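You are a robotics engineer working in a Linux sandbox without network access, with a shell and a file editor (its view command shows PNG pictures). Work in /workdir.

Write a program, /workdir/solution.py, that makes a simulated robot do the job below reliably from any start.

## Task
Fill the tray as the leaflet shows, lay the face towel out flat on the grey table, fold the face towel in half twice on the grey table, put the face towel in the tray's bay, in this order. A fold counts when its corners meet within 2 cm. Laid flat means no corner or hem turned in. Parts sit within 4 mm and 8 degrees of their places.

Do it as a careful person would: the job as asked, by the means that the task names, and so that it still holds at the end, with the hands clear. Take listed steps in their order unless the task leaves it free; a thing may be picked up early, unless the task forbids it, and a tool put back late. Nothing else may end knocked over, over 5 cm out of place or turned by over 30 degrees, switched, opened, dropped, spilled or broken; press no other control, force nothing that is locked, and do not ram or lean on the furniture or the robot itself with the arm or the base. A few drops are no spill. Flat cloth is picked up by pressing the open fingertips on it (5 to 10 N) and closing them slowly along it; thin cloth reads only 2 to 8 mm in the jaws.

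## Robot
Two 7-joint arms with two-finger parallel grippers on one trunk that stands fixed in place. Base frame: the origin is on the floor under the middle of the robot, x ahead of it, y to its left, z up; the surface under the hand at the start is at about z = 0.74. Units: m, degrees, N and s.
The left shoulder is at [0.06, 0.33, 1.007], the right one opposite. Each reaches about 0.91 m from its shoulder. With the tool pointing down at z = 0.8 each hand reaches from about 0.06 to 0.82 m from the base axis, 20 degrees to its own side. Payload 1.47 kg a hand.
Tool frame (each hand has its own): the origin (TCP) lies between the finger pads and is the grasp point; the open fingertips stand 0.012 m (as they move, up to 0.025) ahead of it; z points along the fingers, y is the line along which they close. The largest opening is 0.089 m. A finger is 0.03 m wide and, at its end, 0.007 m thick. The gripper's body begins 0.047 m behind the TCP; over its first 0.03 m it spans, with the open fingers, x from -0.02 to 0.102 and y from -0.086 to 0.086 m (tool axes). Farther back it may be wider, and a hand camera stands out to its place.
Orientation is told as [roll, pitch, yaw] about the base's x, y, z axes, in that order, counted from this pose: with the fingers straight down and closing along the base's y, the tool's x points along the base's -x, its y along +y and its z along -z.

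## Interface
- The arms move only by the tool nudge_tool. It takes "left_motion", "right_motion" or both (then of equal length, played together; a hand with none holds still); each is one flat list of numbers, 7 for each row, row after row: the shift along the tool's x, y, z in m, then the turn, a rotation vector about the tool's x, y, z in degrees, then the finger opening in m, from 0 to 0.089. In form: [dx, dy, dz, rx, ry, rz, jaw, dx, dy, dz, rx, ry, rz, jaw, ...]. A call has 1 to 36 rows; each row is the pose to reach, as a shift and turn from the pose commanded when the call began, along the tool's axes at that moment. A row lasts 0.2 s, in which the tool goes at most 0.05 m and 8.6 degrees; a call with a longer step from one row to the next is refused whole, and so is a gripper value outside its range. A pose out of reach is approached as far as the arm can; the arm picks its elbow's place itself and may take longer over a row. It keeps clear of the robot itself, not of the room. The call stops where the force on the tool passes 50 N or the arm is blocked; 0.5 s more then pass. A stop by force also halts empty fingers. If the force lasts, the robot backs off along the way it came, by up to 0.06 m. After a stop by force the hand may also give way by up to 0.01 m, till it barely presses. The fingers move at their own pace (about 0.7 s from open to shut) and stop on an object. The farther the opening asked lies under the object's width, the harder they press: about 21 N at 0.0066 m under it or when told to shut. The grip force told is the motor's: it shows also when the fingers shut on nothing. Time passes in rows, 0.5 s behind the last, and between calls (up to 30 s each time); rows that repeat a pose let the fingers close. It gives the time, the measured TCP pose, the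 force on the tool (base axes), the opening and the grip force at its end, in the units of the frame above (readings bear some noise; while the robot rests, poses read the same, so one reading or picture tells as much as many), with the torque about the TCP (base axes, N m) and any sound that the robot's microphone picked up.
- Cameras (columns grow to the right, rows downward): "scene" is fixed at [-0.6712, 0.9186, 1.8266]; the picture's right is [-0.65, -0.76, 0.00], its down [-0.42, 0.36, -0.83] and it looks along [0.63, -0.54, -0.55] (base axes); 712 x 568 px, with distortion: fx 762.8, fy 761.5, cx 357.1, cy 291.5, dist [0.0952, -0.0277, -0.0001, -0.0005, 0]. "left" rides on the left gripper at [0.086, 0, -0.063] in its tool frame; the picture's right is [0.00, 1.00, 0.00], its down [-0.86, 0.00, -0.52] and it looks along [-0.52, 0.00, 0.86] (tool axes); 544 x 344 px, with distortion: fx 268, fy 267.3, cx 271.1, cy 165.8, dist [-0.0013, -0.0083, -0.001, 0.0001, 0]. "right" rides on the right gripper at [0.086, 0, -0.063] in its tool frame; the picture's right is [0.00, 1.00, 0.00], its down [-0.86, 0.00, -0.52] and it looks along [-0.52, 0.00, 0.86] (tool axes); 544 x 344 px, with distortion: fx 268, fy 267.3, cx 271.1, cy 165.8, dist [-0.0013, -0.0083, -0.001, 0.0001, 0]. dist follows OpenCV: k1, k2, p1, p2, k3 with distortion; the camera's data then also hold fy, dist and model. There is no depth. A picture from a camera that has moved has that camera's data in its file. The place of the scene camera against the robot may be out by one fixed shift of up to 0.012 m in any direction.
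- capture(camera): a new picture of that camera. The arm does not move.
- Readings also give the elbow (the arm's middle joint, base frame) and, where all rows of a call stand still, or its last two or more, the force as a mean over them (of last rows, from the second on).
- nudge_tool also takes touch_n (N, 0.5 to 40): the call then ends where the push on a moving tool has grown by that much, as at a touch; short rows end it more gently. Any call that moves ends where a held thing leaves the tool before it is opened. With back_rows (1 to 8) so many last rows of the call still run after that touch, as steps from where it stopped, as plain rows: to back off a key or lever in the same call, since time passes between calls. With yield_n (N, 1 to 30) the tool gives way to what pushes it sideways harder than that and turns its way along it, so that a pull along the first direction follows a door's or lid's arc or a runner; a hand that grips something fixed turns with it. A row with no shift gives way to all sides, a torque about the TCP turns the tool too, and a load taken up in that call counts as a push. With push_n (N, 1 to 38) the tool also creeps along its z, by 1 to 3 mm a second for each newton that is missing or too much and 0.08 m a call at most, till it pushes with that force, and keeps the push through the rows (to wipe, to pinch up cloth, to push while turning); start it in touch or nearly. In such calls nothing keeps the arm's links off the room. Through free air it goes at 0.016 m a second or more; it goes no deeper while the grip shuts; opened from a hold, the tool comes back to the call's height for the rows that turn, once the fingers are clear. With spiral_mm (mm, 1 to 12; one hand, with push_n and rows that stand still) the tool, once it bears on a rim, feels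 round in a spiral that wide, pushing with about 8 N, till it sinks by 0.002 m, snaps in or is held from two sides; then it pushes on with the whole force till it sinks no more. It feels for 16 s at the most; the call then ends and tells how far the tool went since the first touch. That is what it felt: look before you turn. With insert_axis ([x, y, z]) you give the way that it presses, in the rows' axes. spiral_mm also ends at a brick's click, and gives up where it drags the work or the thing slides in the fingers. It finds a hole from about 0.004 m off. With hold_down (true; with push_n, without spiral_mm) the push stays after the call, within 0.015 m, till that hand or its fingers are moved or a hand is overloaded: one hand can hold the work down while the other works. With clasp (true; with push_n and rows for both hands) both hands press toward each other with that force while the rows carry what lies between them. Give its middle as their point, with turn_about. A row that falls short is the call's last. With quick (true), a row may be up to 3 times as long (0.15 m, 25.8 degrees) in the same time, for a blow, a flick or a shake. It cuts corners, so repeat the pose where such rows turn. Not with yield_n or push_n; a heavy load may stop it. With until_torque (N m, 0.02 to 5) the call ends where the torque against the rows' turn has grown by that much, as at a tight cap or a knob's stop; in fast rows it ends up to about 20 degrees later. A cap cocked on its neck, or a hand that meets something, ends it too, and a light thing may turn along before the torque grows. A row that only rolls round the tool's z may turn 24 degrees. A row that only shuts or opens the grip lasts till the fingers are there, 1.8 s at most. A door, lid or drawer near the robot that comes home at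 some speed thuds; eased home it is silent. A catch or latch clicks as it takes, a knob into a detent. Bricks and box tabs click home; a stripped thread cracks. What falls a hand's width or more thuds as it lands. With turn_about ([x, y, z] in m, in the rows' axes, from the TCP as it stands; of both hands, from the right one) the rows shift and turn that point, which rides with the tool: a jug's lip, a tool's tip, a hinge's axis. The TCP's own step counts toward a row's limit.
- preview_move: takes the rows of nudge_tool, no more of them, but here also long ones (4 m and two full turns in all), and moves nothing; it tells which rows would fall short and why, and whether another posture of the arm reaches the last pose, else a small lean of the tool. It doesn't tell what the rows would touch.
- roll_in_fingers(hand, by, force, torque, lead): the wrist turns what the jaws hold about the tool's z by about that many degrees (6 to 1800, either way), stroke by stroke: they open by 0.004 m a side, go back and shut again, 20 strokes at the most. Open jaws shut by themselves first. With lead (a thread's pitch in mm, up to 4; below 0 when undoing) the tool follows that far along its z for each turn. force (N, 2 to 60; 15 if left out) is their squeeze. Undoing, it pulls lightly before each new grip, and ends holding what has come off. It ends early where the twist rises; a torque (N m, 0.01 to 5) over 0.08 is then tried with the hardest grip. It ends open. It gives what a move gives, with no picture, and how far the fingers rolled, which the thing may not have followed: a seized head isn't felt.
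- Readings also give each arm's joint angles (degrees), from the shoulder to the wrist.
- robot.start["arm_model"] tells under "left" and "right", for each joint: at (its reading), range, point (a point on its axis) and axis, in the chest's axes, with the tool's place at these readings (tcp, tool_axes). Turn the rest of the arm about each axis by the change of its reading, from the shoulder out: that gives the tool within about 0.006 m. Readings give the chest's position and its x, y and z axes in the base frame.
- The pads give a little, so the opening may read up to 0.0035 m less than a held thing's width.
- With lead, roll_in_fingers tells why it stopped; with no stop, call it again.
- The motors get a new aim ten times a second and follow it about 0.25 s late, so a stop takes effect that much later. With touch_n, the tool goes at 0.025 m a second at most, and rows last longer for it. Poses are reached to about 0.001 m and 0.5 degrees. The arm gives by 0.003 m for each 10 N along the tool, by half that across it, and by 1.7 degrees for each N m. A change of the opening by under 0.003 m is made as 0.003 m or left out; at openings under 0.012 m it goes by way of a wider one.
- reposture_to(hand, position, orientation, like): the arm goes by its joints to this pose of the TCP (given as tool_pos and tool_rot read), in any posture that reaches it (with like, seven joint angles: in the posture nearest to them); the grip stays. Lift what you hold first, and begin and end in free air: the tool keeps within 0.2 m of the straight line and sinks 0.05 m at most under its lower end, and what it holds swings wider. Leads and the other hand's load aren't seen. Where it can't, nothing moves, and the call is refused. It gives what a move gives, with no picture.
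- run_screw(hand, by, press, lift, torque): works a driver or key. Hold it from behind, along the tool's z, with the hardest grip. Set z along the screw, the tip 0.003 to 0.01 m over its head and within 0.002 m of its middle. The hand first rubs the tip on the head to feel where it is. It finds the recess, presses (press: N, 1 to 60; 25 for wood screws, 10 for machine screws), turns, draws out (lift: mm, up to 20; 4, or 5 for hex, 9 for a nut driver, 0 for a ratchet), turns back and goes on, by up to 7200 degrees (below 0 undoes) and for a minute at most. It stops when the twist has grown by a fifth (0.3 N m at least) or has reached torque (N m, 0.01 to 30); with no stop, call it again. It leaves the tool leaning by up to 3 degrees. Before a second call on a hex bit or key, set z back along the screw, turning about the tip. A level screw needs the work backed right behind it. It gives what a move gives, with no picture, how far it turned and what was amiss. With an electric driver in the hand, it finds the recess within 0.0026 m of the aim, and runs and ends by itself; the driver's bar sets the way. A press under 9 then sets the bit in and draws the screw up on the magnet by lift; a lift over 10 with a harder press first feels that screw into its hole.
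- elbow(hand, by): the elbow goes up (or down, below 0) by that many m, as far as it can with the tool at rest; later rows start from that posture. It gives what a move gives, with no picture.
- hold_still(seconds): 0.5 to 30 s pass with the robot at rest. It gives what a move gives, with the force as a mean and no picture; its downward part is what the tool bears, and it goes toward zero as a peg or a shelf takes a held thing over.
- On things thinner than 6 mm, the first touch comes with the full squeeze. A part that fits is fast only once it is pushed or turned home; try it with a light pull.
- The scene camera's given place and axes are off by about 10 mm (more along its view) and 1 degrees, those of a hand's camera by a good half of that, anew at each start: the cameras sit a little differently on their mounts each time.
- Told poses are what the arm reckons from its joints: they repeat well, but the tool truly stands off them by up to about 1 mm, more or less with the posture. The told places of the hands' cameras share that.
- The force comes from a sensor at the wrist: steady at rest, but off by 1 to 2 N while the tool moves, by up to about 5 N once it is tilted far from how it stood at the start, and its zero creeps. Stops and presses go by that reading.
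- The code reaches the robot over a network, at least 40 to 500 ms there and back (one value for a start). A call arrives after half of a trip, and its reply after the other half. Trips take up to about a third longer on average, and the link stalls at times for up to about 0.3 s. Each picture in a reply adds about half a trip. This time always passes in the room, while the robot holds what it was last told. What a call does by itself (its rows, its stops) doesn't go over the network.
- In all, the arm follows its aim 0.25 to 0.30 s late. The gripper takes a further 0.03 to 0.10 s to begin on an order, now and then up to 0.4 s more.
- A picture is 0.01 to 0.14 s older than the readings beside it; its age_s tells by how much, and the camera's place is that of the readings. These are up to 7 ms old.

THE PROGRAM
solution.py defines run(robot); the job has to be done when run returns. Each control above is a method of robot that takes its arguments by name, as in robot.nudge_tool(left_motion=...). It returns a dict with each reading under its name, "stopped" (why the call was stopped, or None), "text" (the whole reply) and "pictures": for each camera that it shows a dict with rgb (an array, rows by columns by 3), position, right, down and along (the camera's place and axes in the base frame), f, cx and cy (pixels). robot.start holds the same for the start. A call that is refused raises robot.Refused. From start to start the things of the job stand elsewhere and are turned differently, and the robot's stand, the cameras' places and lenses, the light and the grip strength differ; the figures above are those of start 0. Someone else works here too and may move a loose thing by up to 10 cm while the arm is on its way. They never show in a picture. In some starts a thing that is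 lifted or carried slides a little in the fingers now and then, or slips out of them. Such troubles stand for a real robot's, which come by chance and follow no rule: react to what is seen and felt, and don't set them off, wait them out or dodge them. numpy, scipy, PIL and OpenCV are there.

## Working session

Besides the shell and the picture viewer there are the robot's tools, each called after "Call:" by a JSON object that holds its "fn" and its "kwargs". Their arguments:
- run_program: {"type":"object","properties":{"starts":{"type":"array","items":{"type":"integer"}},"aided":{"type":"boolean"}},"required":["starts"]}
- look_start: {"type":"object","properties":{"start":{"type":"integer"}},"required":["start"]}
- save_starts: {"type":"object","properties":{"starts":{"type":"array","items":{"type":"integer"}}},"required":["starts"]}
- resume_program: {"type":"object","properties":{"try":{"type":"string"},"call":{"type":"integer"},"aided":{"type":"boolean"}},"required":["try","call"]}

Start 0 reads:
t: 0.0
left_tool_pos: [0.4364, 0.1534, 1.0341]
left_tool_rot: [0.0, -0.1, -0.1]
left_ft_force: [0.0, 0.0, 0.0]
left_wrist_torque: [0.0, 0.0, 0.0]
left_width: 0.0888
left_gripper_force: 0.0
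left_joint angles: [40.1, -12.6, -13.4, 118.9, -3.1, 73.3, -152.2]
left_elbow: [0.0569, 0.3481, 1.304]
right_tool_pos: [0.4712, -0.3013, 1.036]
right_tool_rot: [0.0, 0.0, 0.1]
right_ft_force: [0.0, 0.0, 0.0]
right_wrist_torque: [0.0, 0.0, 0.0]
right_width: 0.0888
right_gripper_force: 0.1
right_joint angles: [66.9, -23.8, -53.1, 118.5, -19.3, 77.2, -159.2]
right_elbow: [0.064, -0.4291, 1.288]
chest position: [-0.0, -0.0001, 1.0071]
chest axes: [[1.0, 0.0004, 0.0], [-0.0004, 1.0, 0.0], [0.0, 0.0, 1.0]]
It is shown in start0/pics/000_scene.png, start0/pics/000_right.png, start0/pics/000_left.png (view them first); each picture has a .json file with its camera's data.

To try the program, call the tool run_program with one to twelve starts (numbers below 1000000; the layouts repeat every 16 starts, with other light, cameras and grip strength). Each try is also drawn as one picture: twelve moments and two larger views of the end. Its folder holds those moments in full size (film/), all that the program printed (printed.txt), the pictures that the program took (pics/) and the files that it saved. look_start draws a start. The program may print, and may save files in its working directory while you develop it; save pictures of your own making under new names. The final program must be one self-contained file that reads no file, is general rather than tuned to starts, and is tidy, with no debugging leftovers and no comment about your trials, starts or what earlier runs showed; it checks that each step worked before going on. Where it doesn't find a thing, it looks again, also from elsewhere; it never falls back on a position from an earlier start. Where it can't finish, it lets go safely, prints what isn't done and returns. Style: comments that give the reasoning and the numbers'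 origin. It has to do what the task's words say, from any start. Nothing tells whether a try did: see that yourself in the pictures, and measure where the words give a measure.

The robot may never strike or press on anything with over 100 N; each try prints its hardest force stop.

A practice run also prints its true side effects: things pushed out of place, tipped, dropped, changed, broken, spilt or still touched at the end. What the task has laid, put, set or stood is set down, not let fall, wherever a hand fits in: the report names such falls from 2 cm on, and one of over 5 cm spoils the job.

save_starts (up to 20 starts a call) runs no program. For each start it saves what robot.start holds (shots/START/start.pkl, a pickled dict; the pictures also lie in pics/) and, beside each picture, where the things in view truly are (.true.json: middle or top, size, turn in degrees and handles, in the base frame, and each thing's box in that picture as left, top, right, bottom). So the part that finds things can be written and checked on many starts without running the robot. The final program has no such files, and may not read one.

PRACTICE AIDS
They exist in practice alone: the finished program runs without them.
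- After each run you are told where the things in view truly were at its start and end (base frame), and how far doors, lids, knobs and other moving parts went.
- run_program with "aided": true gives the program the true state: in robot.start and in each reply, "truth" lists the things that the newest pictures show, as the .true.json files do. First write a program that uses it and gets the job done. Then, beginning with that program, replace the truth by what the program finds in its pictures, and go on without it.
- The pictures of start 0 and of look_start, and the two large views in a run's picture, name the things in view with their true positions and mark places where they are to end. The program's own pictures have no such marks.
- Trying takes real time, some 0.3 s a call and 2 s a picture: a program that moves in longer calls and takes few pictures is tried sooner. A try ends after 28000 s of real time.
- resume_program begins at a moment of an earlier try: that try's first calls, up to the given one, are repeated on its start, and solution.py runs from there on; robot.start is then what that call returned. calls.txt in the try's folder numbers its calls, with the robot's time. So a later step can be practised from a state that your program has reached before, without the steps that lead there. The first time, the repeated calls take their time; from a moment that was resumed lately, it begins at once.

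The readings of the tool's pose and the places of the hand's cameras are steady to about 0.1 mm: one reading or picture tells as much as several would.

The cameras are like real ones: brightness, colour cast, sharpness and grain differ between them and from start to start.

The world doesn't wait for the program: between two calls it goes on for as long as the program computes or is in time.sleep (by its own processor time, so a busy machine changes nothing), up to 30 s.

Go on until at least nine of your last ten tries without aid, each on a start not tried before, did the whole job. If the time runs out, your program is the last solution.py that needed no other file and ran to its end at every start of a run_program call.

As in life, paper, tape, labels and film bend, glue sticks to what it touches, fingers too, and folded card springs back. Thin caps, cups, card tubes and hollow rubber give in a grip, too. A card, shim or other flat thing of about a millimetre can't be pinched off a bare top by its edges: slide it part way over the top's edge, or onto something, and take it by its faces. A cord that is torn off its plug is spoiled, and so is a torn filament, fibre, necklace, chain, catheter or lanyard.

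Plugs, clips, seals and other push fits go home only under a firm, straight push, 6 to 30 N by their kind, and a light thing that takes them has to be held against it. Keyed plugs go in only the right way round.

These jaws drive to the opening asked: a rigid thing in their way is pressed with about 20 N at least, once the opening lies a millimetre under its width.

```bash
cd /workdir; ls -laR . | head -50; nproc; free -g; python3 -c "import numpy, scipy, cv2, PIL; print(numpy.__version__, scipy.__version__, cv2.__version__, PIL.__version__)"
```

```text
.:
total 16
drwxr-xr-x  4 agent agent 4096 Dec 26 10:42 .
drwxr-xr-x 22 root  root  4096 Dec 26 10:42 ..
drwxr-xr-x  2 agent agent 4096 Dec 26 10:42 pics
drwxr-xr-x  3 agent agent 4096 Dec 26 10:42 start0

./pics:
total 8
drwxr-xr-x 2 agent agent 4096 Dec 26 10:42 .
drwxr-xr-x 4 agent agent 4096 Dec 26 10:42 ..

./start0:
total 12
drwxr-xr-x 3 agent agent 4096 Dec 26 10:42 .
drwxr-xr-x 4 agent agent 4096 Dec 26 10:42 ..
drwxr-xr-x 2 agent agent 4096 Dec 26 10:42 pics

./start0/pics:
total 1052
drwxr-xr-x 2 agent agent   4096 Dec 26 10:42 .
drwxr-xr-x 3 agent agent   4096 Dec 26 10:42 ..
-rw-r--r-- 1 agent agent    276 Jan  1  1970 000_left.json
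-rw-r--r-- 1 agent agent 210227 Jan  1  1970 000_left.png
-rw-r--r-- 1 agent agent    277 Jan  1  1970 000_right.json
-rw-r--r-- 1 agent agent 243630 Jan  1  1970 000_right.png
-rw-r--r-- 1 agent agent    279 Jan  1  1970 000_scene.json
-rw-r--r-- 1 agent agent 597621 Jan  1  1970 000_scene.png
2
               total        used        free      shared  buff/cache   available
Mem:               3           0           3           0           0           3
Swap:              0           0           0
2.3.5 1.16.1 4.12.0 12.3.0
```

View /workdir/start0/pics/000_scene.png

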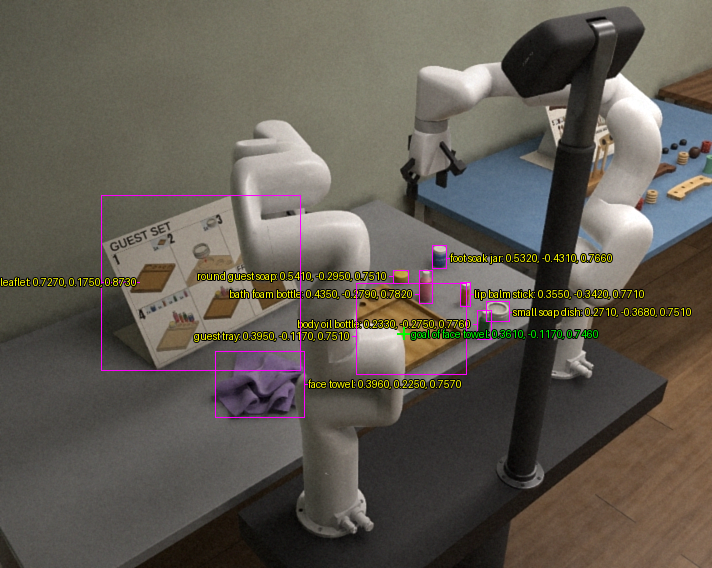

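View /workdir/start0/pics/000_right.png

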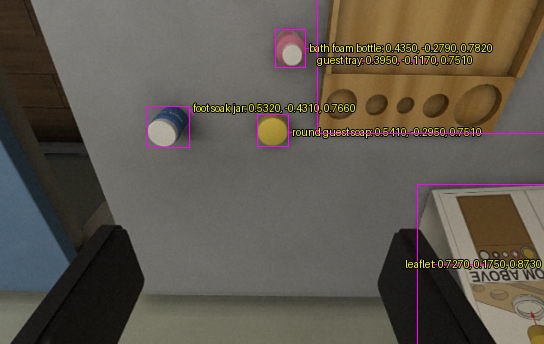

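View /workdir/start0/pics/000_left.png

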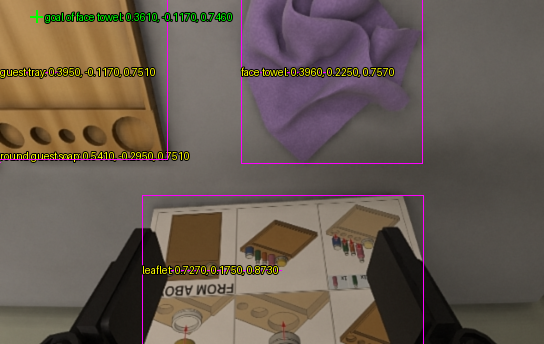

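Call:
{"fn": "save_starts", "kwargs": {"starts": [0,1,2,3,4,5,6,7,8,9,10,11,12,13,14,15]}}

```text
shots/0: start.pkl, pics/000_scene.true.json, pics/000_right.true.json, pics/000_left.true.json
shots/1: start.pkl, pics/000_scene.true.json, pics/000_right.true.json, pics/000_left.true.json
shots/2: start.pkl, pics/000_scene.true.json, pics/000_right.true.json, pics/000_left.true.json
shots/3: start.pkl, pics/000_scene.true.json, pics/000_right.true.json, pics/000_left.true.json
shots/4: start.pkl, pics/000_scene.true.json, pics/000_right.true.json, pics/000_left.true.json
shots/5: start.pkl, pics/000_scene.true.json, pics/000_right.true.json, pics/000_left.true.json
shots/6: start.pkl, pics/000_scene.true.json, pics/000_right.true.json, pics/000_left.true.json
shots/7: start.pkl, pics/000_scene.true.json, pics/000_right.true.json, pics/000_left.true.json
shots/8: start.pkl, pics/000_scene.true.json, pics/000_right.true.json, pics/000_left.true.json
shots/9: start.pkl, pics/000_scene.true.json, pics/000_right.true.json, pics/000_left.true.json
shots/10: start.pkl, pics/000_scene.true.json, pics/000_right.true.json, pics/000_left.true.json
shots/11: start.pkl, pics/000_scene.true.json, pics/000_right.true.json, pics/000_left.true.json
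shots/12: start.pkl, pics/000_scene.true.json, pics/000_right.true.json, pics/000_left.true.json
shots/13: start.pkl, pics/000_scene.true.json, pics/000_right.true.json, pics/000_left.true.json
shots/14: start.pkl, pics/000_scene.true.json, pics/000_right.true.json, pics/000_left.true.json
shots/15: start.pkl, pics/000_scene.true.json, pics/000_right.true.json, pics/000_left.true.json
```

```bash
cd /workdir; cat start0/pics/*.json; pip list 2>/dev/null
```

```text
{"position": [0.3497, 0.1539, 1.0964], "right": [0.0017, 1.0, -0.0002], "down": [0.8546, -0.0012, 0.5193], "along": [0.5194, -0.0011, -0.8546], "f": 268.0, "cx": 271.1, "cy": 165.8, "fy": 267.3, "dist": [-0.0013, -0.0083, -0.001, 0.0001, 0], "model": "radial", "age_s": 0.028}{"position": [0.3849, -0.3021, 1.0989], "right": [-0.0004, 1.0, -0.0004], "down": [0.8556, 0.0005, 0.5177], "along": [0.5177, -0.0001, -0.8556], "f": 268.0, "cx": 271.1, "cy": 165.8, "fy": 267.3, "dist": [-0.0013, -0.0083, -0.001, 0.0001, 0], "model": "radial", "age_s": 0.052}{"position": [-0.6712, 0.9186, 1.8266], "right": [-0.6492, -0.7606, 0.0], "down": [-0.4202, 0.3586, -0.8336], "along": [0.634, -0.5412, -0.5524], "f": 762.8, "cx": 357.1, "cy": 291.5, "fy": 761.5, "dist": [0.0952, -0.0277, -0.0001, -0.0005, 0], "model": "radial", "age_s": 0.032}
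```

```bash
cd /workdir; mkdir -p tmp; python3 -c "
import cv2, numpy as np
for g in range(4):
    ims=[cv2.imread(f'shots/{i}/pics/000_scene.png') for i in range(g*4,g*4+4)]
    ims=[cv2.resize(i,(712,568)) for i in ims]
    cv2.imwrite(f'tmp/sc{g}.png',np.vstack([np.hstack(ims[:2]),np.hstack(ims[2:])]))
"
```

```text
(no output)
```

View /workdir/tmp/sc0.png

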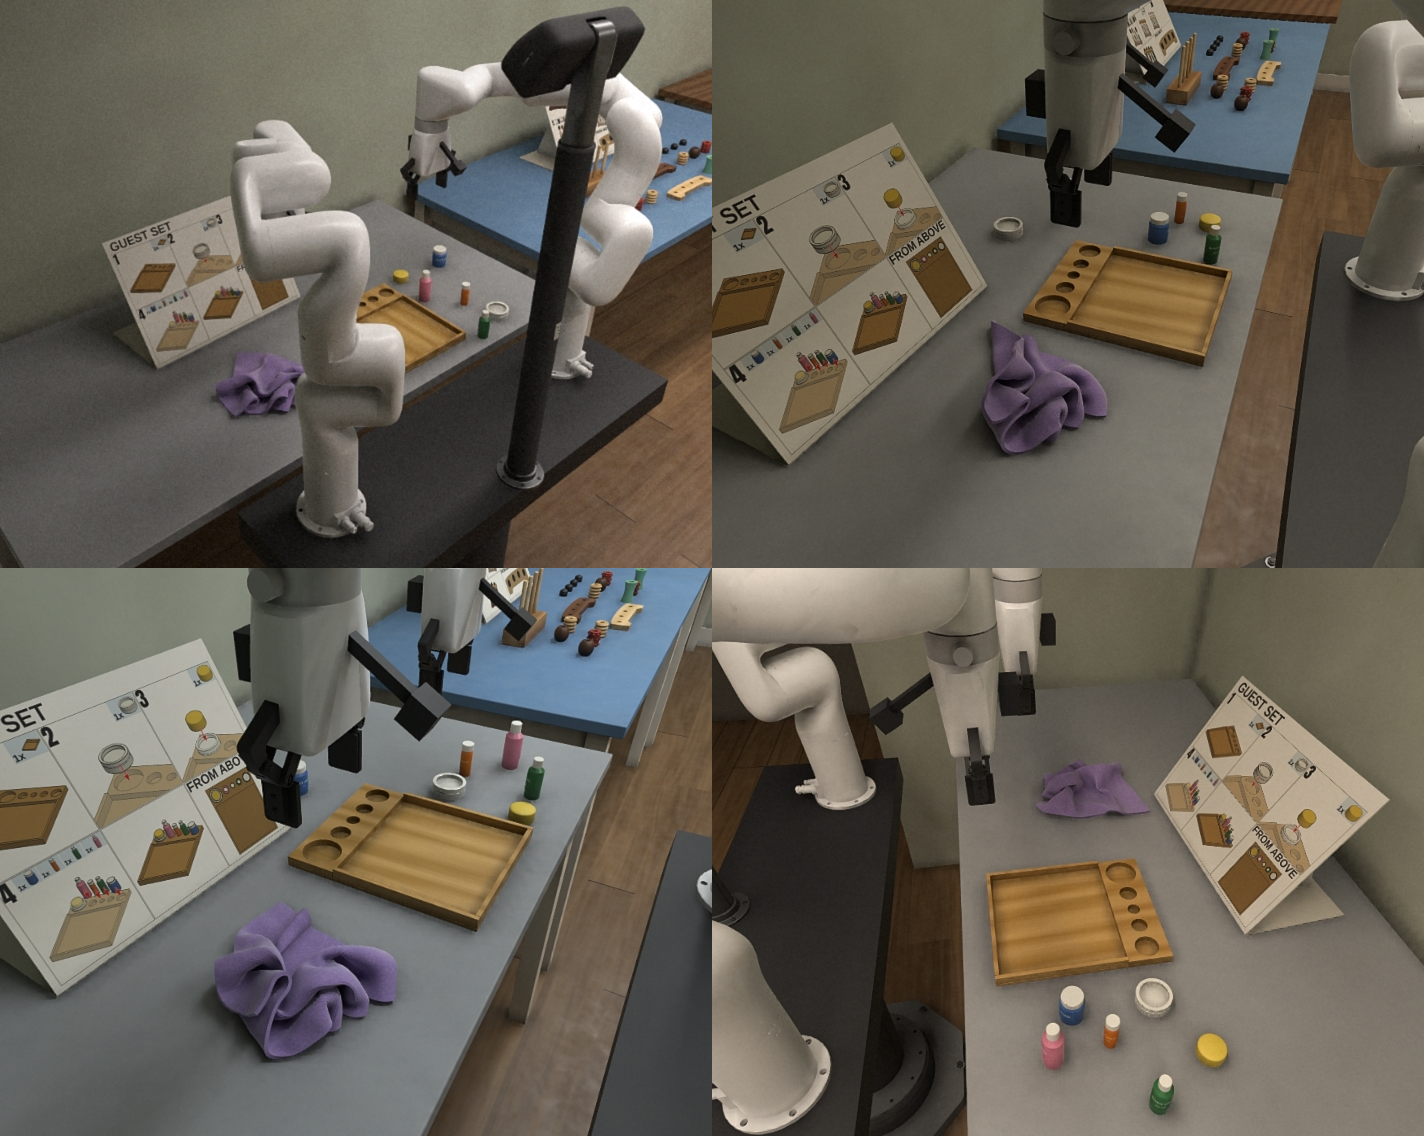

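View /workdir/tmp/sc1.png

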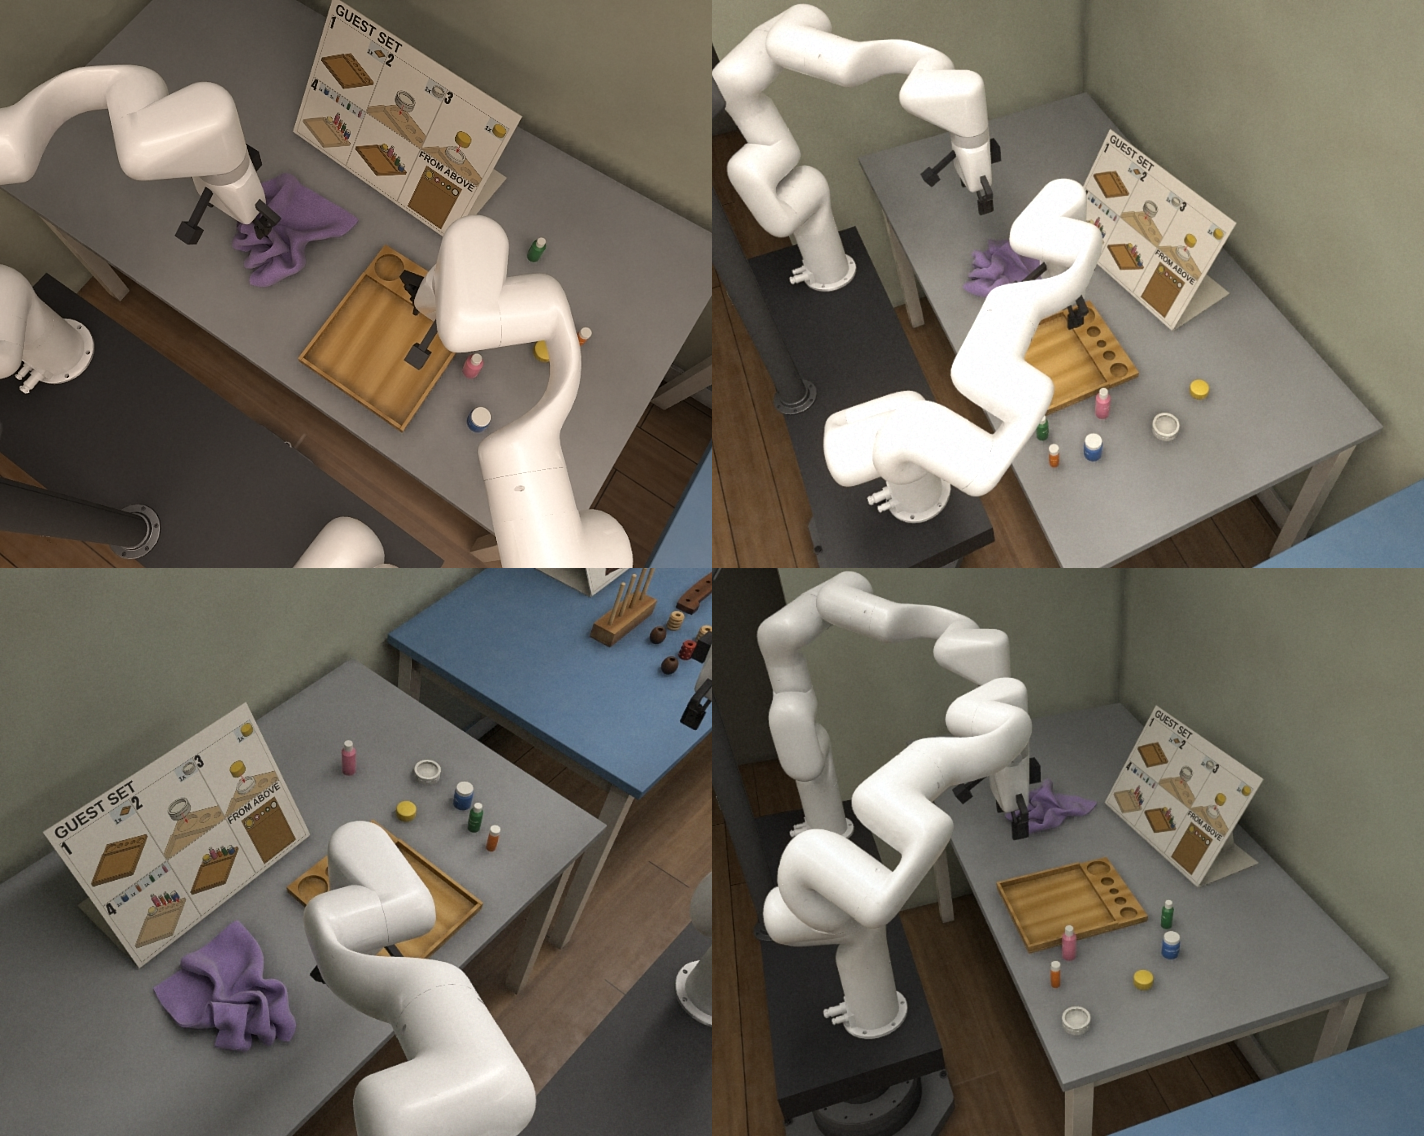

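View /workdir/tmp/sc2.png

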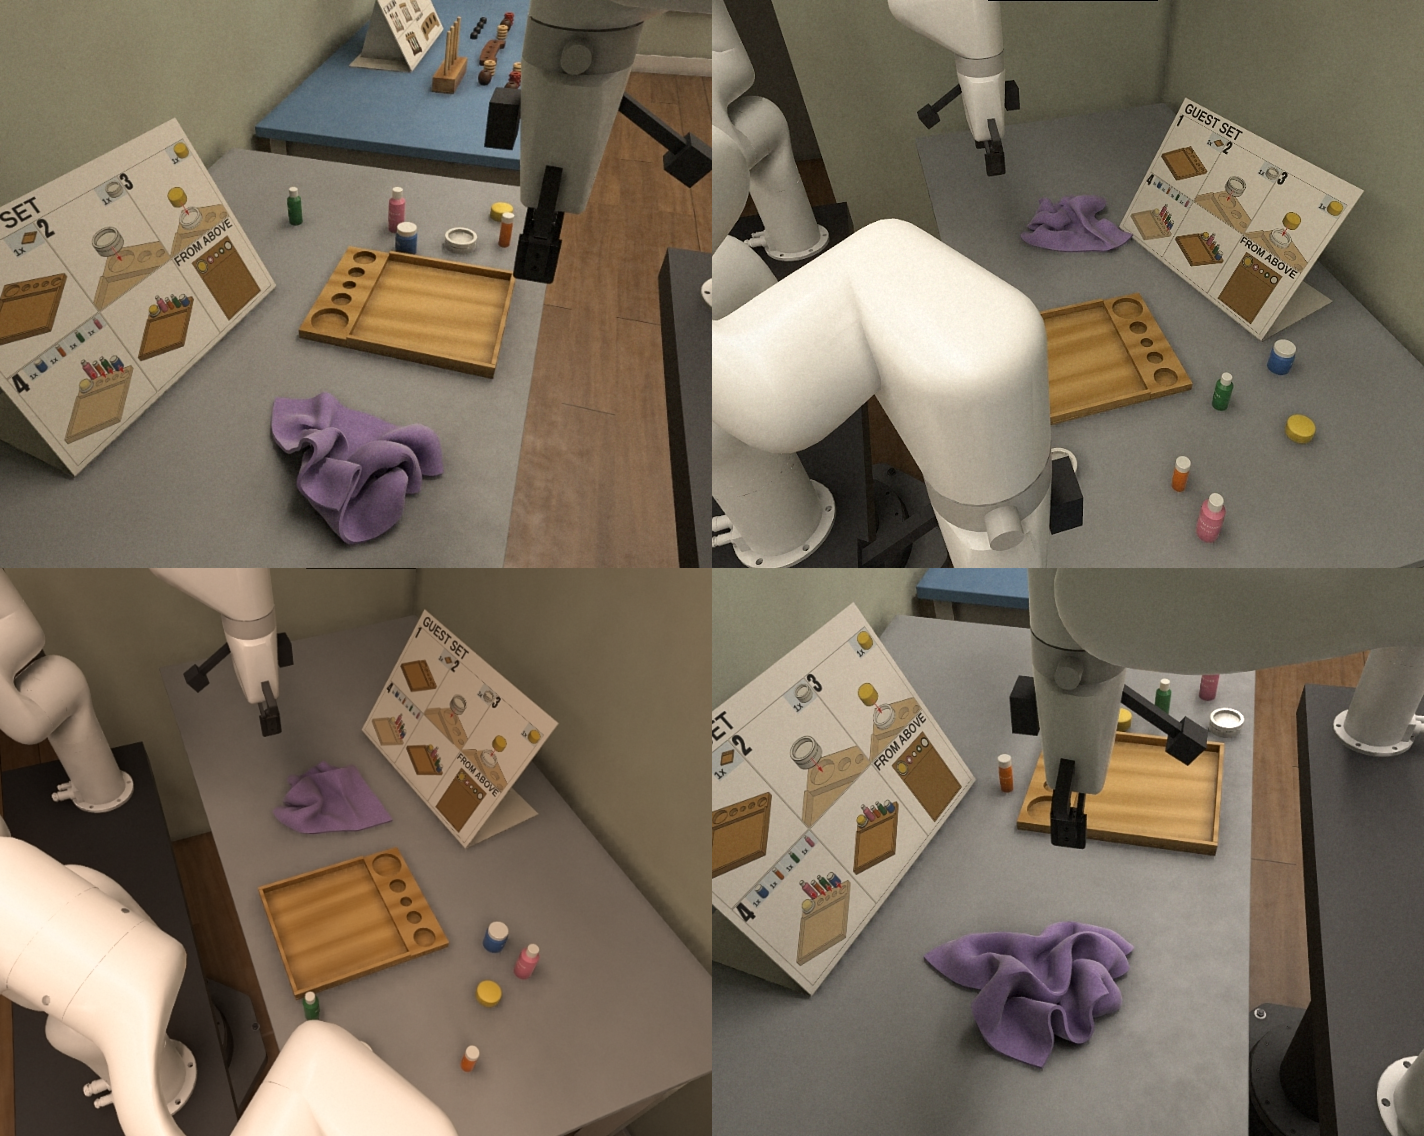

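View /workdir/tmp/sc3.png

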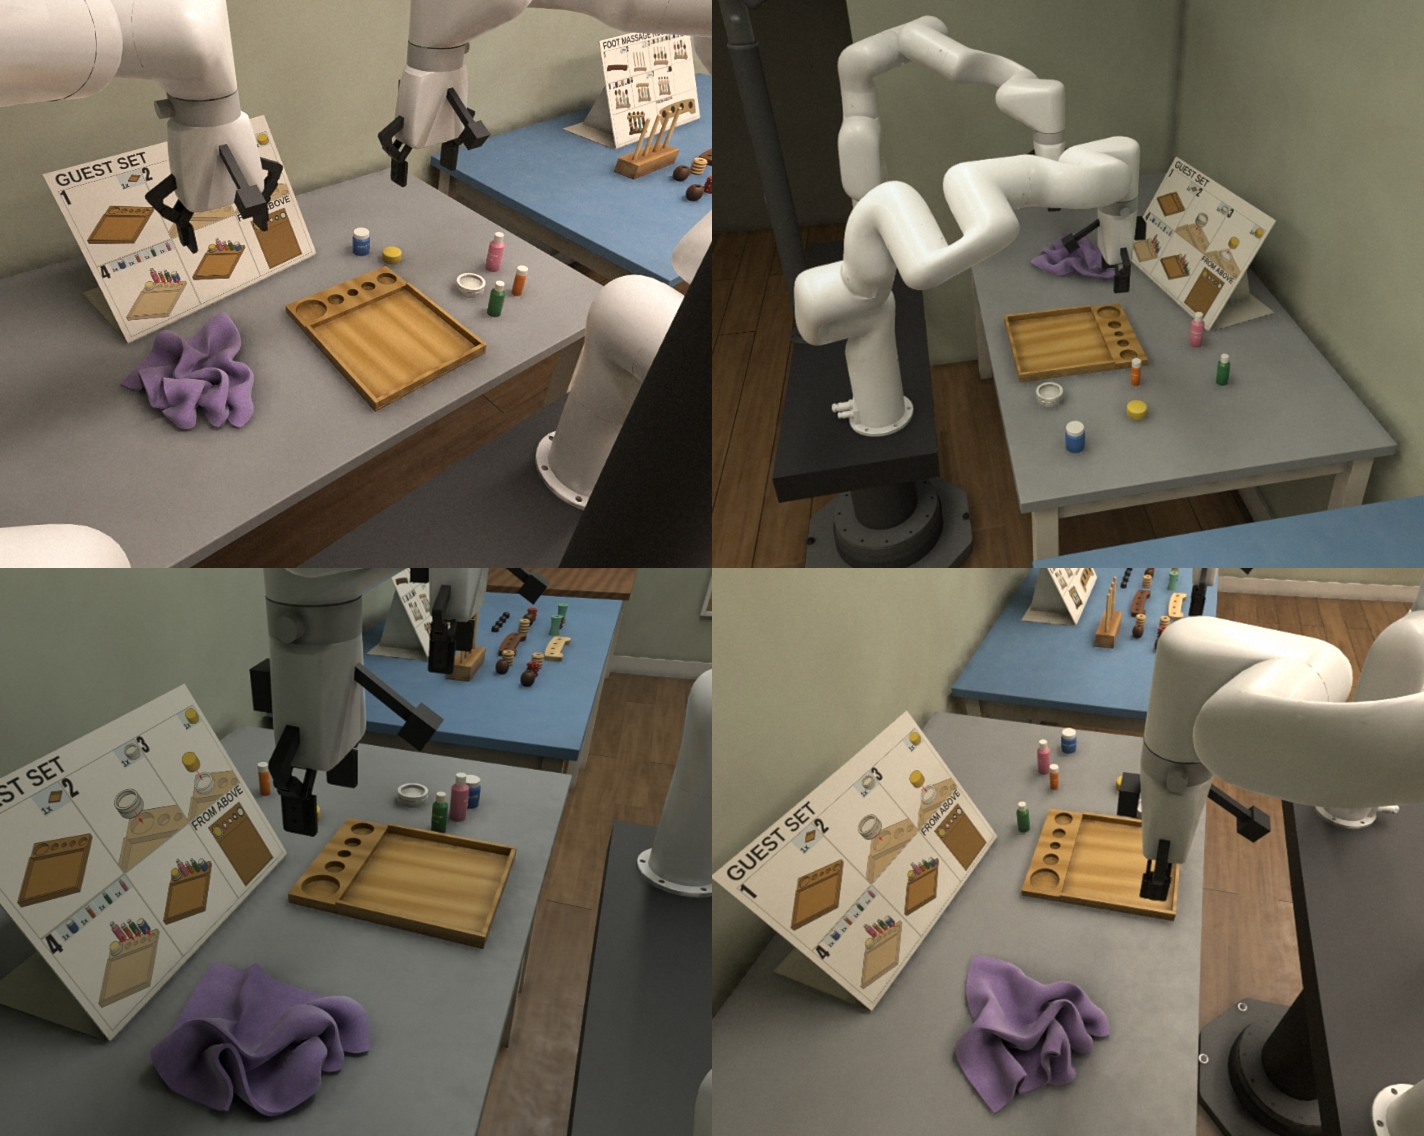

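```bash
cd /workdir; python3 -c "
import json,pickle
for i in range(16):
    d=json.load(open(f'shots/{i}/pics/000_scene.true.json'))
    s=pickle.load(open(f'shots/{i}/start.pkl','rb'))
    print('---',i,s['left_tool_pos'],s['right_tool_pos'],s['chest position'])
    for t in d['things']:
        if t['name']=='face towel': print('  towel',t['centre'],t['lies_open'],t['top_z'])
        else: print('  ',t['name'],t.get('centre',t.get('top')),t['size'],t['yaw'])
" | head -100
```

```text
--- 0 [0.4364, 0.1534, 1.0341] [0.4712, -0.3013, 1.036] [-0.0, -0.0001, 1.0071]
   small soap dish [0.271, -0.368, 0.751] [0.056, 0.056, 0.022] 2.0
   bath foam bottle [0.435, -0.279, 0.782] [0.03, 0.03, 0.085] 3.0
   lip balm stick [0.355, -0.342, 0.771] [0.02, 0.02, 0.062] -43.0
   body oil bottle [0.233, -0.275, 0.776] [0.026, 0.026, 0.072] 54.0
   foot soak jar [0.532, -0.431, 0.766] [0.038, 0.038, 0.052] -95.0
   round guest soap [0.541, -0.295, 0.751] [0.041, 0.041, 0.023] -22.0
  towel [0.396, 0.225, 0.757] 0.4 0.797
   grey table [0.57, 0.109, 0.74] [1.34, 0.72] 90.0
   tray's bay [0.361, -0.117, 0.746] [0.22, 0.206] 90.0
   guest tray [0.395, -0.117, 0.751] [0.236, 0.29, 0.022] -90.0
   leaflet [0.727, 0.175, 0.873] [0.42, 0.193, 0.265] -86.0
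--- 1 [0.4432, 0.1319, 1.0626] [0.5572, -0.236, 0.9935] [-0.0, 0.0001, 1.0069]
   small soap dish [0.73, -0.233, 0.751] [0.056, 0.056, 0.022] 152.0
   bath foam bottle [0.642, -0.333, 0.782] [0.03, 0.03, 0.085] -134.0
   lip balm stick [0.431, -0.398, 0.771] [0.02, 0.02, 0.062] -15.0
   body oil bottle [0.346, -0.281, 0.776] [0.026, 0.026, 0.072] -133.0
   foot soak jar [0.454, -0.317, 0.766] [0.038, 0.038, 0.052] -40.0
   round guest soap [0.371, -0.397, 0.751] [0.041, 0.041, 0.023] 55.0
  towel [0.505, 0.151, 0.761] 0.31 0.812
   grey table [0.62, 0.109, 0.74] [1.34, 0.72] 90.0
   tray's bay [0.411, -0.117, 0.746] [0.22, 0.206] 90.0
   guest tray [0.445, -0.116, 0.751] [0.236, 0.29, 0.022] -90.0
   leaflet [0.806, 0.139, 0.873] [0.42, 0.193, 0.265] -97.0
--- 2 [0.4497, 0.1096, 1.043] [0.5021, -0.3046, 0.9785] [0.0002, -0.0001, 1.0071]
   small soap dish [0.514, -0.401, 0.751] [0.056, 0.056, 0.022] 129.0
   bath foam bottle [0.452, -0.537, 0.782] [0.03, 0.03, 0.085] -12.0
   lip balm stick [0.512, -0.47, 0.771] [0.02, 0.02, 0.062] 152.0
   body oil bottle [0.387, -0.453, 0.776] [0.026, 0.026, 0.072] 102.0
   foot soak jar [0.742, -0.279, 0.766] [0.038, 0.038, 0.052] -107.0
   round guest soap [0.381, -0.379, 0.751] [0.041, 0.041, 0.023] -74.0
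  towel [0.498, 0.092, 0.761] 0.35 0.803
   grey table [0.67, 0.009, 0.74] [1.34, 0.72] 90.0
   tray's bay [0.461, -0.216, 0.746] [0.22, 0.206] 90.0
   guest tray [0.495, -0.216, 0.751] [0.236, 0.29, 0.022] -90.0
   leaflet [0.803, 0.013, 0.873] [0.42, 0.193, 0.265] -96.0
--- 3 [0.4464, 0.1227, 1.0536] [0.3633, -0.1464, 1.0843] [-0.0001, 0.0001, 1.0069]
   small soap dish [0.587, -0.301, 0.751] [0.056, 0.056, 0.022] -178.0
   bath foam bottle [0.421, -0.366, 0.782] [0.03, 0.03, 0.085] -103.0
   lip balm stick [0.506, -0.355, 0.771] [0.02, 0.02, 0.062] -40.0
   body oil bottle [0.549, -0.449, 0.776] [0.026, 0.026, 0.072] -22.0
   foot soak jar [0.459, -0.302, 0.766] [0.038, 0.038, 0.052] -82.0
   round guest soap [0.642, -0.393, 0.751] [0.041, 0.041, 0.023] 115.0
  towel [0.582, 0.253, 0.758] 0.43 0.805
   grey table [0.67, 0.109, 0.74] [1.34, 0.72] 90.0
   tray's bay [0.461, -0.116, 0.746] [0.22, 0.206] 90.0
   guest tray [0.495, -0.116, 0.751] [0.236, 0.29, 0.022] -90.0
--- 4 [0.3798, 0.0954, 1.0634] [0.4132, -0.269, 1.0671] [0.0, 0.0002, 1.007]
   small soap dish [0.347, -0.463, 0.751] [0.056, 0.056, 0.022] -158.0
   bath foam bottle [0.471, -0.324, 0.782] [0.03, 0.03, 0.085] 50.0
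   lip balm stick [0.635, -0.459, 0.771] [0.02, 0.02, 0.062] -105.0
   body oil bottle [0.744, -0.301, 0.776] [0.026, 0.026, 0.072] 115.0
   foot soak jar [0.396, -0.385, 0.766] [0.038, 0.038, 0.052] -176.0
   round guest soap [0.582, -0.417, 0.751] [0.041, 0.041, 0.023] 75.0
  towel [0.489, 0.144, 0.758] 0.43 0.802
   grey table [0.62, 0.059, 0.74] [1.34, 0.72] 90.0
   tray's bay [0.411, -0.167, 0.746] [0.22, 0.206] 90.0
   guest tray [0.445, -0.166, 0.751] [0.236, 0.29, 0.022] -90.0
--- 5 [0.3823, 0.0874, 1.0689] [0.4127, -0.2644, 1.065] [0.0001, 0.0, 1.0068]
   small soap dish [0.572, -0.426, 0.751] [0.056, 0.056, 0.022] 164.0
   bath foam bottle [0.472, -0.332, 0.782] [0.03, 0.03, 0.085] 48.0
   lip balm stick [0.327, -0.393, 0.771] [0.02, 0.02, 0.062] -20.0
   body oil bottle [0.333, -0.324, 0.776] [0.026, 0.026, 0.072] 46.0
   foot soak jar [0.409, -0.408, 0.766] [0.038, 0.038, 0.052] -118.0
   round guest soap [0.687, -0.378, 0.751] [0.041, 0.041, 0.023] -31.0
  towel [0.446, 0.145, 0.759] 0.4 0.801
   grey table [0.62, 0.059, 0.74] [1.34, 0.72] 90.0
   tray's bay [0.411, -0.167, 0.746] [0.22, 0.206] 90.0
   guest tray [0.445, -0.166, 0.751] [0.236, 0.29, 0.022] -90.0
--- 6 [0.4343, 0.16, 1.0076] [0.3533, -0.6029, 1.0381] [-0.0, -0.0, 1.0071]
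   small soap dish [0.75, -0.361, 0.751] [0.056, 0.056, 0.022] -162.0
   bath foam bottle [0.88, -0.253, 0.782] [0.03, 0.03, 0.085] 1.0
   lip balm stick [0.53, -0.309, 0.771] [0.02, 0.02, 0.062] -5.0
   body oil bottle [0.587, -0.323, 0.776] [0.026, 0.026, 0.072] -175.0
   foot soak jar [0.646, -0.356, 0.766] [0.038, 0.038, 0.052] 121.0
   round guest soap [0.709, -0.251, 0.751] [0.041, 0.041, 0.023] 60.0
  towel [0.633, 0.264, 0.757] 0.41 0.8
   grey table [0.77, 0.159, 0.74] [1.34, 0.72] 90.0
   tray's bay [0.561, -0.066, 0.746] [0.22, 0.206] 90.0
   guest tray [0.595, -0.066, 0.751] [0.236, 0.29, 0.022] -90.0
--- 7 [0.4575, 0.0684, 1.0417] [0.3861, -0.2547, 1.0874] [0.0001, -0.0002, 1.0071]
   small soap dish [0.424, -0.503, 0.751] [0.056, 0.056, 0.022] -169.0
   bath foam bottle [0.48, -0.323, 0.782] [0.03, 0.03, 0.085] -130.0
   lip balm stick [0.423, -0.39, 0.771] [0.02, 0.02, 0.062] -169.0
   body oil bottle [0.723, -0.313, 0.776] [0.026, 0.026, 0.072] -108.0
   foot soak jar [0.69, -0.395, 0.766] [0.038, 0.038, 0.052] 2.0
   round guest soap [0.596, -0.454, 0.751] [0.041, 0.041, 0.023] 25.0
  towel [0.612, 0.215, 0.758] 0.38 0.798
   grey table [0.72, 0.059, 0.74] [1.34, 0.72] 90.0
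   tray's bay [0.511, -0.166, 0.746] [0.22, 0.206] 90.0
   guest tray [0.545, -0.166, 0.751] [0.236, 0.29, 0.022] -90.0
--- 8 [0.3734, 0.1202, 1.0838] [0.3155, -0.6381, 1.0609] [0.0002, -0.0, 1.0069]
   small soap dish [0.508, -0.367, 0.751] [0.056, 0.056, 0.022] -76.0
   bath foam bottle [0.632, -0.387, 0.782] [0.03, 0.03, 0.085] 155.0
   lip balm stick [0.434, -0.393, 0.771] [0.02, 0.02, 0.062] -50.0
   body oil bottle [0.822, -0.356, 0.776] [0.026, 0.026, 0.072] 105.0
   foot soak jar [0.596, -0.321, 0.766] [0.038, 0.038, 0.052] 97.0
   round guest soap [0.453, -0.487, 0.751] [0.041, 0.041, 0.023] -165.0
  towel [0.535, 0.157, 0.762] 0.33 0.816
   grey table [0.72, 0.059, 0.74] [1.34, 0.72] 90.0
```

```bash
cd /workdir; python3 -c "
import json,pickle, numpy as np
for i in range(16):
    d={}
    for c in ['scene','left','right']:
        for t in json.load(open(f'shots/{i}/pics/000_{c}.true.json'))['things']: d[t['name']]=t
    s=pickle.load(open(f'shots/{i}/start.pkl','rb'))
    T=np.array(d['grey table']['top'])
    tr=d['guest tray']; lf=d.get('leaflet')
    print(i,'table',T[:2],d['grey table']['yaw'],'edge x %.3f'%(T[0]-.36),'tray',tr['centre'][:2],tr['yaw'],'leaf',lf and lf['centre'][:2],lf and lf['yaw'], 'rel',lf and np.round(np.array(lf['centre'])-T,3)[:2],'towel',d['face towel']['centre'][:2], np.round(np.array(d['face towel']['centre'])-T,3)[:2], 'cam',s['pictures']['scene']['position'],s['pictures']['scene']['f'],s['pictures']['left']['f'],s['pictures']['right']['f'])
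    print('     ',[ (n.split()[1], d[n]['centre'][:2], round(float(np.hypot(d[n]['centre'][0]-.06,d[n]['centre'][1]+.33)),2)) for n in ['small soap dish','bath foam bottle','lip balm stick','body oil bottle','foot soak jar','round guest soap']])
"
python3 -c "
import cv2, numpy as np
a=cv2.imread('shots/2/pics/000_scene.png')[60:440,0:320]
b=cv2.imread('shots/4/pics/000_scene.png')[0:250,280:530]
a=cv2.resize(a,None,fx=3,fy=3,interpolation=cv2.INTER_CUBIC)
b=cv2.resize(b,None,fx=4.56,fy=4.56,interpolation=cv2.INTER_CUBIC)
cv2.imwrite('tmp/leaf.png',np.hstack([a,b[:a.shape[0]]]))
"
```

```text
0 table [0.57  0.109] 90.0 edge x 0.210 tray [0.395, -0.117] -90.0 leaf [0.727, 0.175] -86.0 rel [0.157 0.066] towel [0.396, 0.225] [-0.174  0.116] cam [-0.6712  0.9186  1.8266] 762.8 268.0 268.0
      [('soap', [0.271, -0.368], 0.21), ('foam', [0.435, -0.279], 0.38), ('balm', [0.355, -0.342], 0.3), ('oil', [0.233, -0.275], 0.18), ('soak', [0.532, -0.431], 0.48), ('guest', [0.541, -0.295], 0.48)]
1 table [0.62  0.109] 90.0 edge x 0.260 tray [0.445, -0.116] -90.0 leaf [0.806, 0.139] -97.0 rel [0.186 0.03 ] towel [0.505, 0.151] [-0.115  0.042] cam [0.2478 0.6788 1.3625] 619.5 268.0 268.0
      [('soap', [0.73, -0.233], 0.68), ('foam', [0.642, -0.333], 0.58), ('balm', [0.431, -0.398], 0.38), ('oil', [0.346, -0.281], 0.29), ('soak', [0.454, -0.317], 0.39), ('guest', [0.371, -0.397], 0.32)]
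2 table [0.67  0.009] 90.0 edge x 0.310 tray [0.495, -0.216] -90.0 leaf [0.803, 0.013] -96.0 rel [0.133 0.004] towel [0.498, 0.092] [-0.172  0.083] cam [0.1828 0.5218 1.324 ] 640.7 268.0 268.0
      [('soap', [0.514, -0.401], 0.46), ('foam', [0.452, -0.537], 0.44), ('balm', [0.512, -0.47], 0.47), ('oil', [0.387, -0.453], 0.35), ('soak', [0.742, -0.279], 0.68), ('guest', [0.381, -0.379], 0.32)]
3 table [0.67  0.109] 90.0 edge x 0.310 tray [0.495, -0.116] -90.0 leaf None None rel None towel [0.582, 0.253] [-0.088  0.144] cam [ 0.3645 -0.7147  1.4576] 519.1 268.0 268.0
      [('soap', [0.587, -0.301], 0.53), ('foam', [0.421, -0.366], 0.36), ('balm', [0.506, -0.355], 0.45), ('oil', [0.549, -0.449], 0.5), ('soak', [0.459, -0.302], 0.4), ('guest', [0.642, -0.393], 0.59)]
4 table [0.62  0.059] 90.0 edge x 0.260 tray [0.445, -0.166] -90.0 leaf None None rel None towel [0.489, 0.144] [-0.131  0.085] cam [ 0.0531 -0.3694  2.0918] 730.1 268.0 268.0
      [('soap', [0.347, -0.463], 0.32), ('foam', [0.471, -0.324], 0.41), ('balm', [0.635, -0.459], 0.59), ('oil', [0.744, -0.301], 0.68), ('soak', [0.396, -0.385], 0.34), ('guest', [0.582, -0.417], 0.53)]
5 table [0.62  0.059] 90.0 edge x 0.260 tray [0.445, -0.166] -90.0 leaf None None rel None towel [0.446, 0.145] [-0.174  0.086] cam [ 0.0044 -1.0807  2.152 ] 762.8 268.0 268.0
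      [('soap', [0.572, -0.426], 0.52), ('foam', [0.472, -0.332], 0.41), ('balm', [0.327, -0.393], 0.27), ('oil', [0.333, -0.324], 0.27), ('soak', [0.409, -0.408], 0.36), ('guest', [0.687, -0.378], 0.63)]
6 table [0.77  0.159] 90.0 edge x 0.410 tray [0.595, -0.066] -90.0 leaf None None rel None towel [0.633, 0.264] [-0.137  0.105] cam [0.0689 0.5263 1.9753] 762.8 268.0 268.0
      [('soap', [0.75, -0.361], 0.69), ('foam', [0.88, -0.253], 0.82), ('balm', [0.53, -0.309], 0.47), ('oil', [0.587, -0.323], 0.53), ('soak', [0.646, -0.356], 0.59), ('guest', [0.709, -0.251], 0.65)]
7 table [0.72  0.059] 90.0 edge x 0.360 tray [0.545, -0.166] -90.0 leaf None None rel None towel [0.612, 0.215] [-0.108  0.156] cam [ 0.051  -1.4143  1.9502] 762.8 268.0 268.0
      [('soap', [0.424, -0.503], 0.4), ('foam', [0.48, -0.323], 0.42), ('balm', [0.423, -0.39], 0.37), ('oil', [0.723, -0.313], 0.66), ('soak', [0.69, -0.395], 0.63), ('guest', [0.596, -0.454], 0.55)]Traceback (most recent call last):
  File "<string>", line 9, in <module>
    tr=d['guest tray']; lf=d.get('leaflet')
       ~^^^^^^^^^^^^^^
KeyError: 'guest tray'
```

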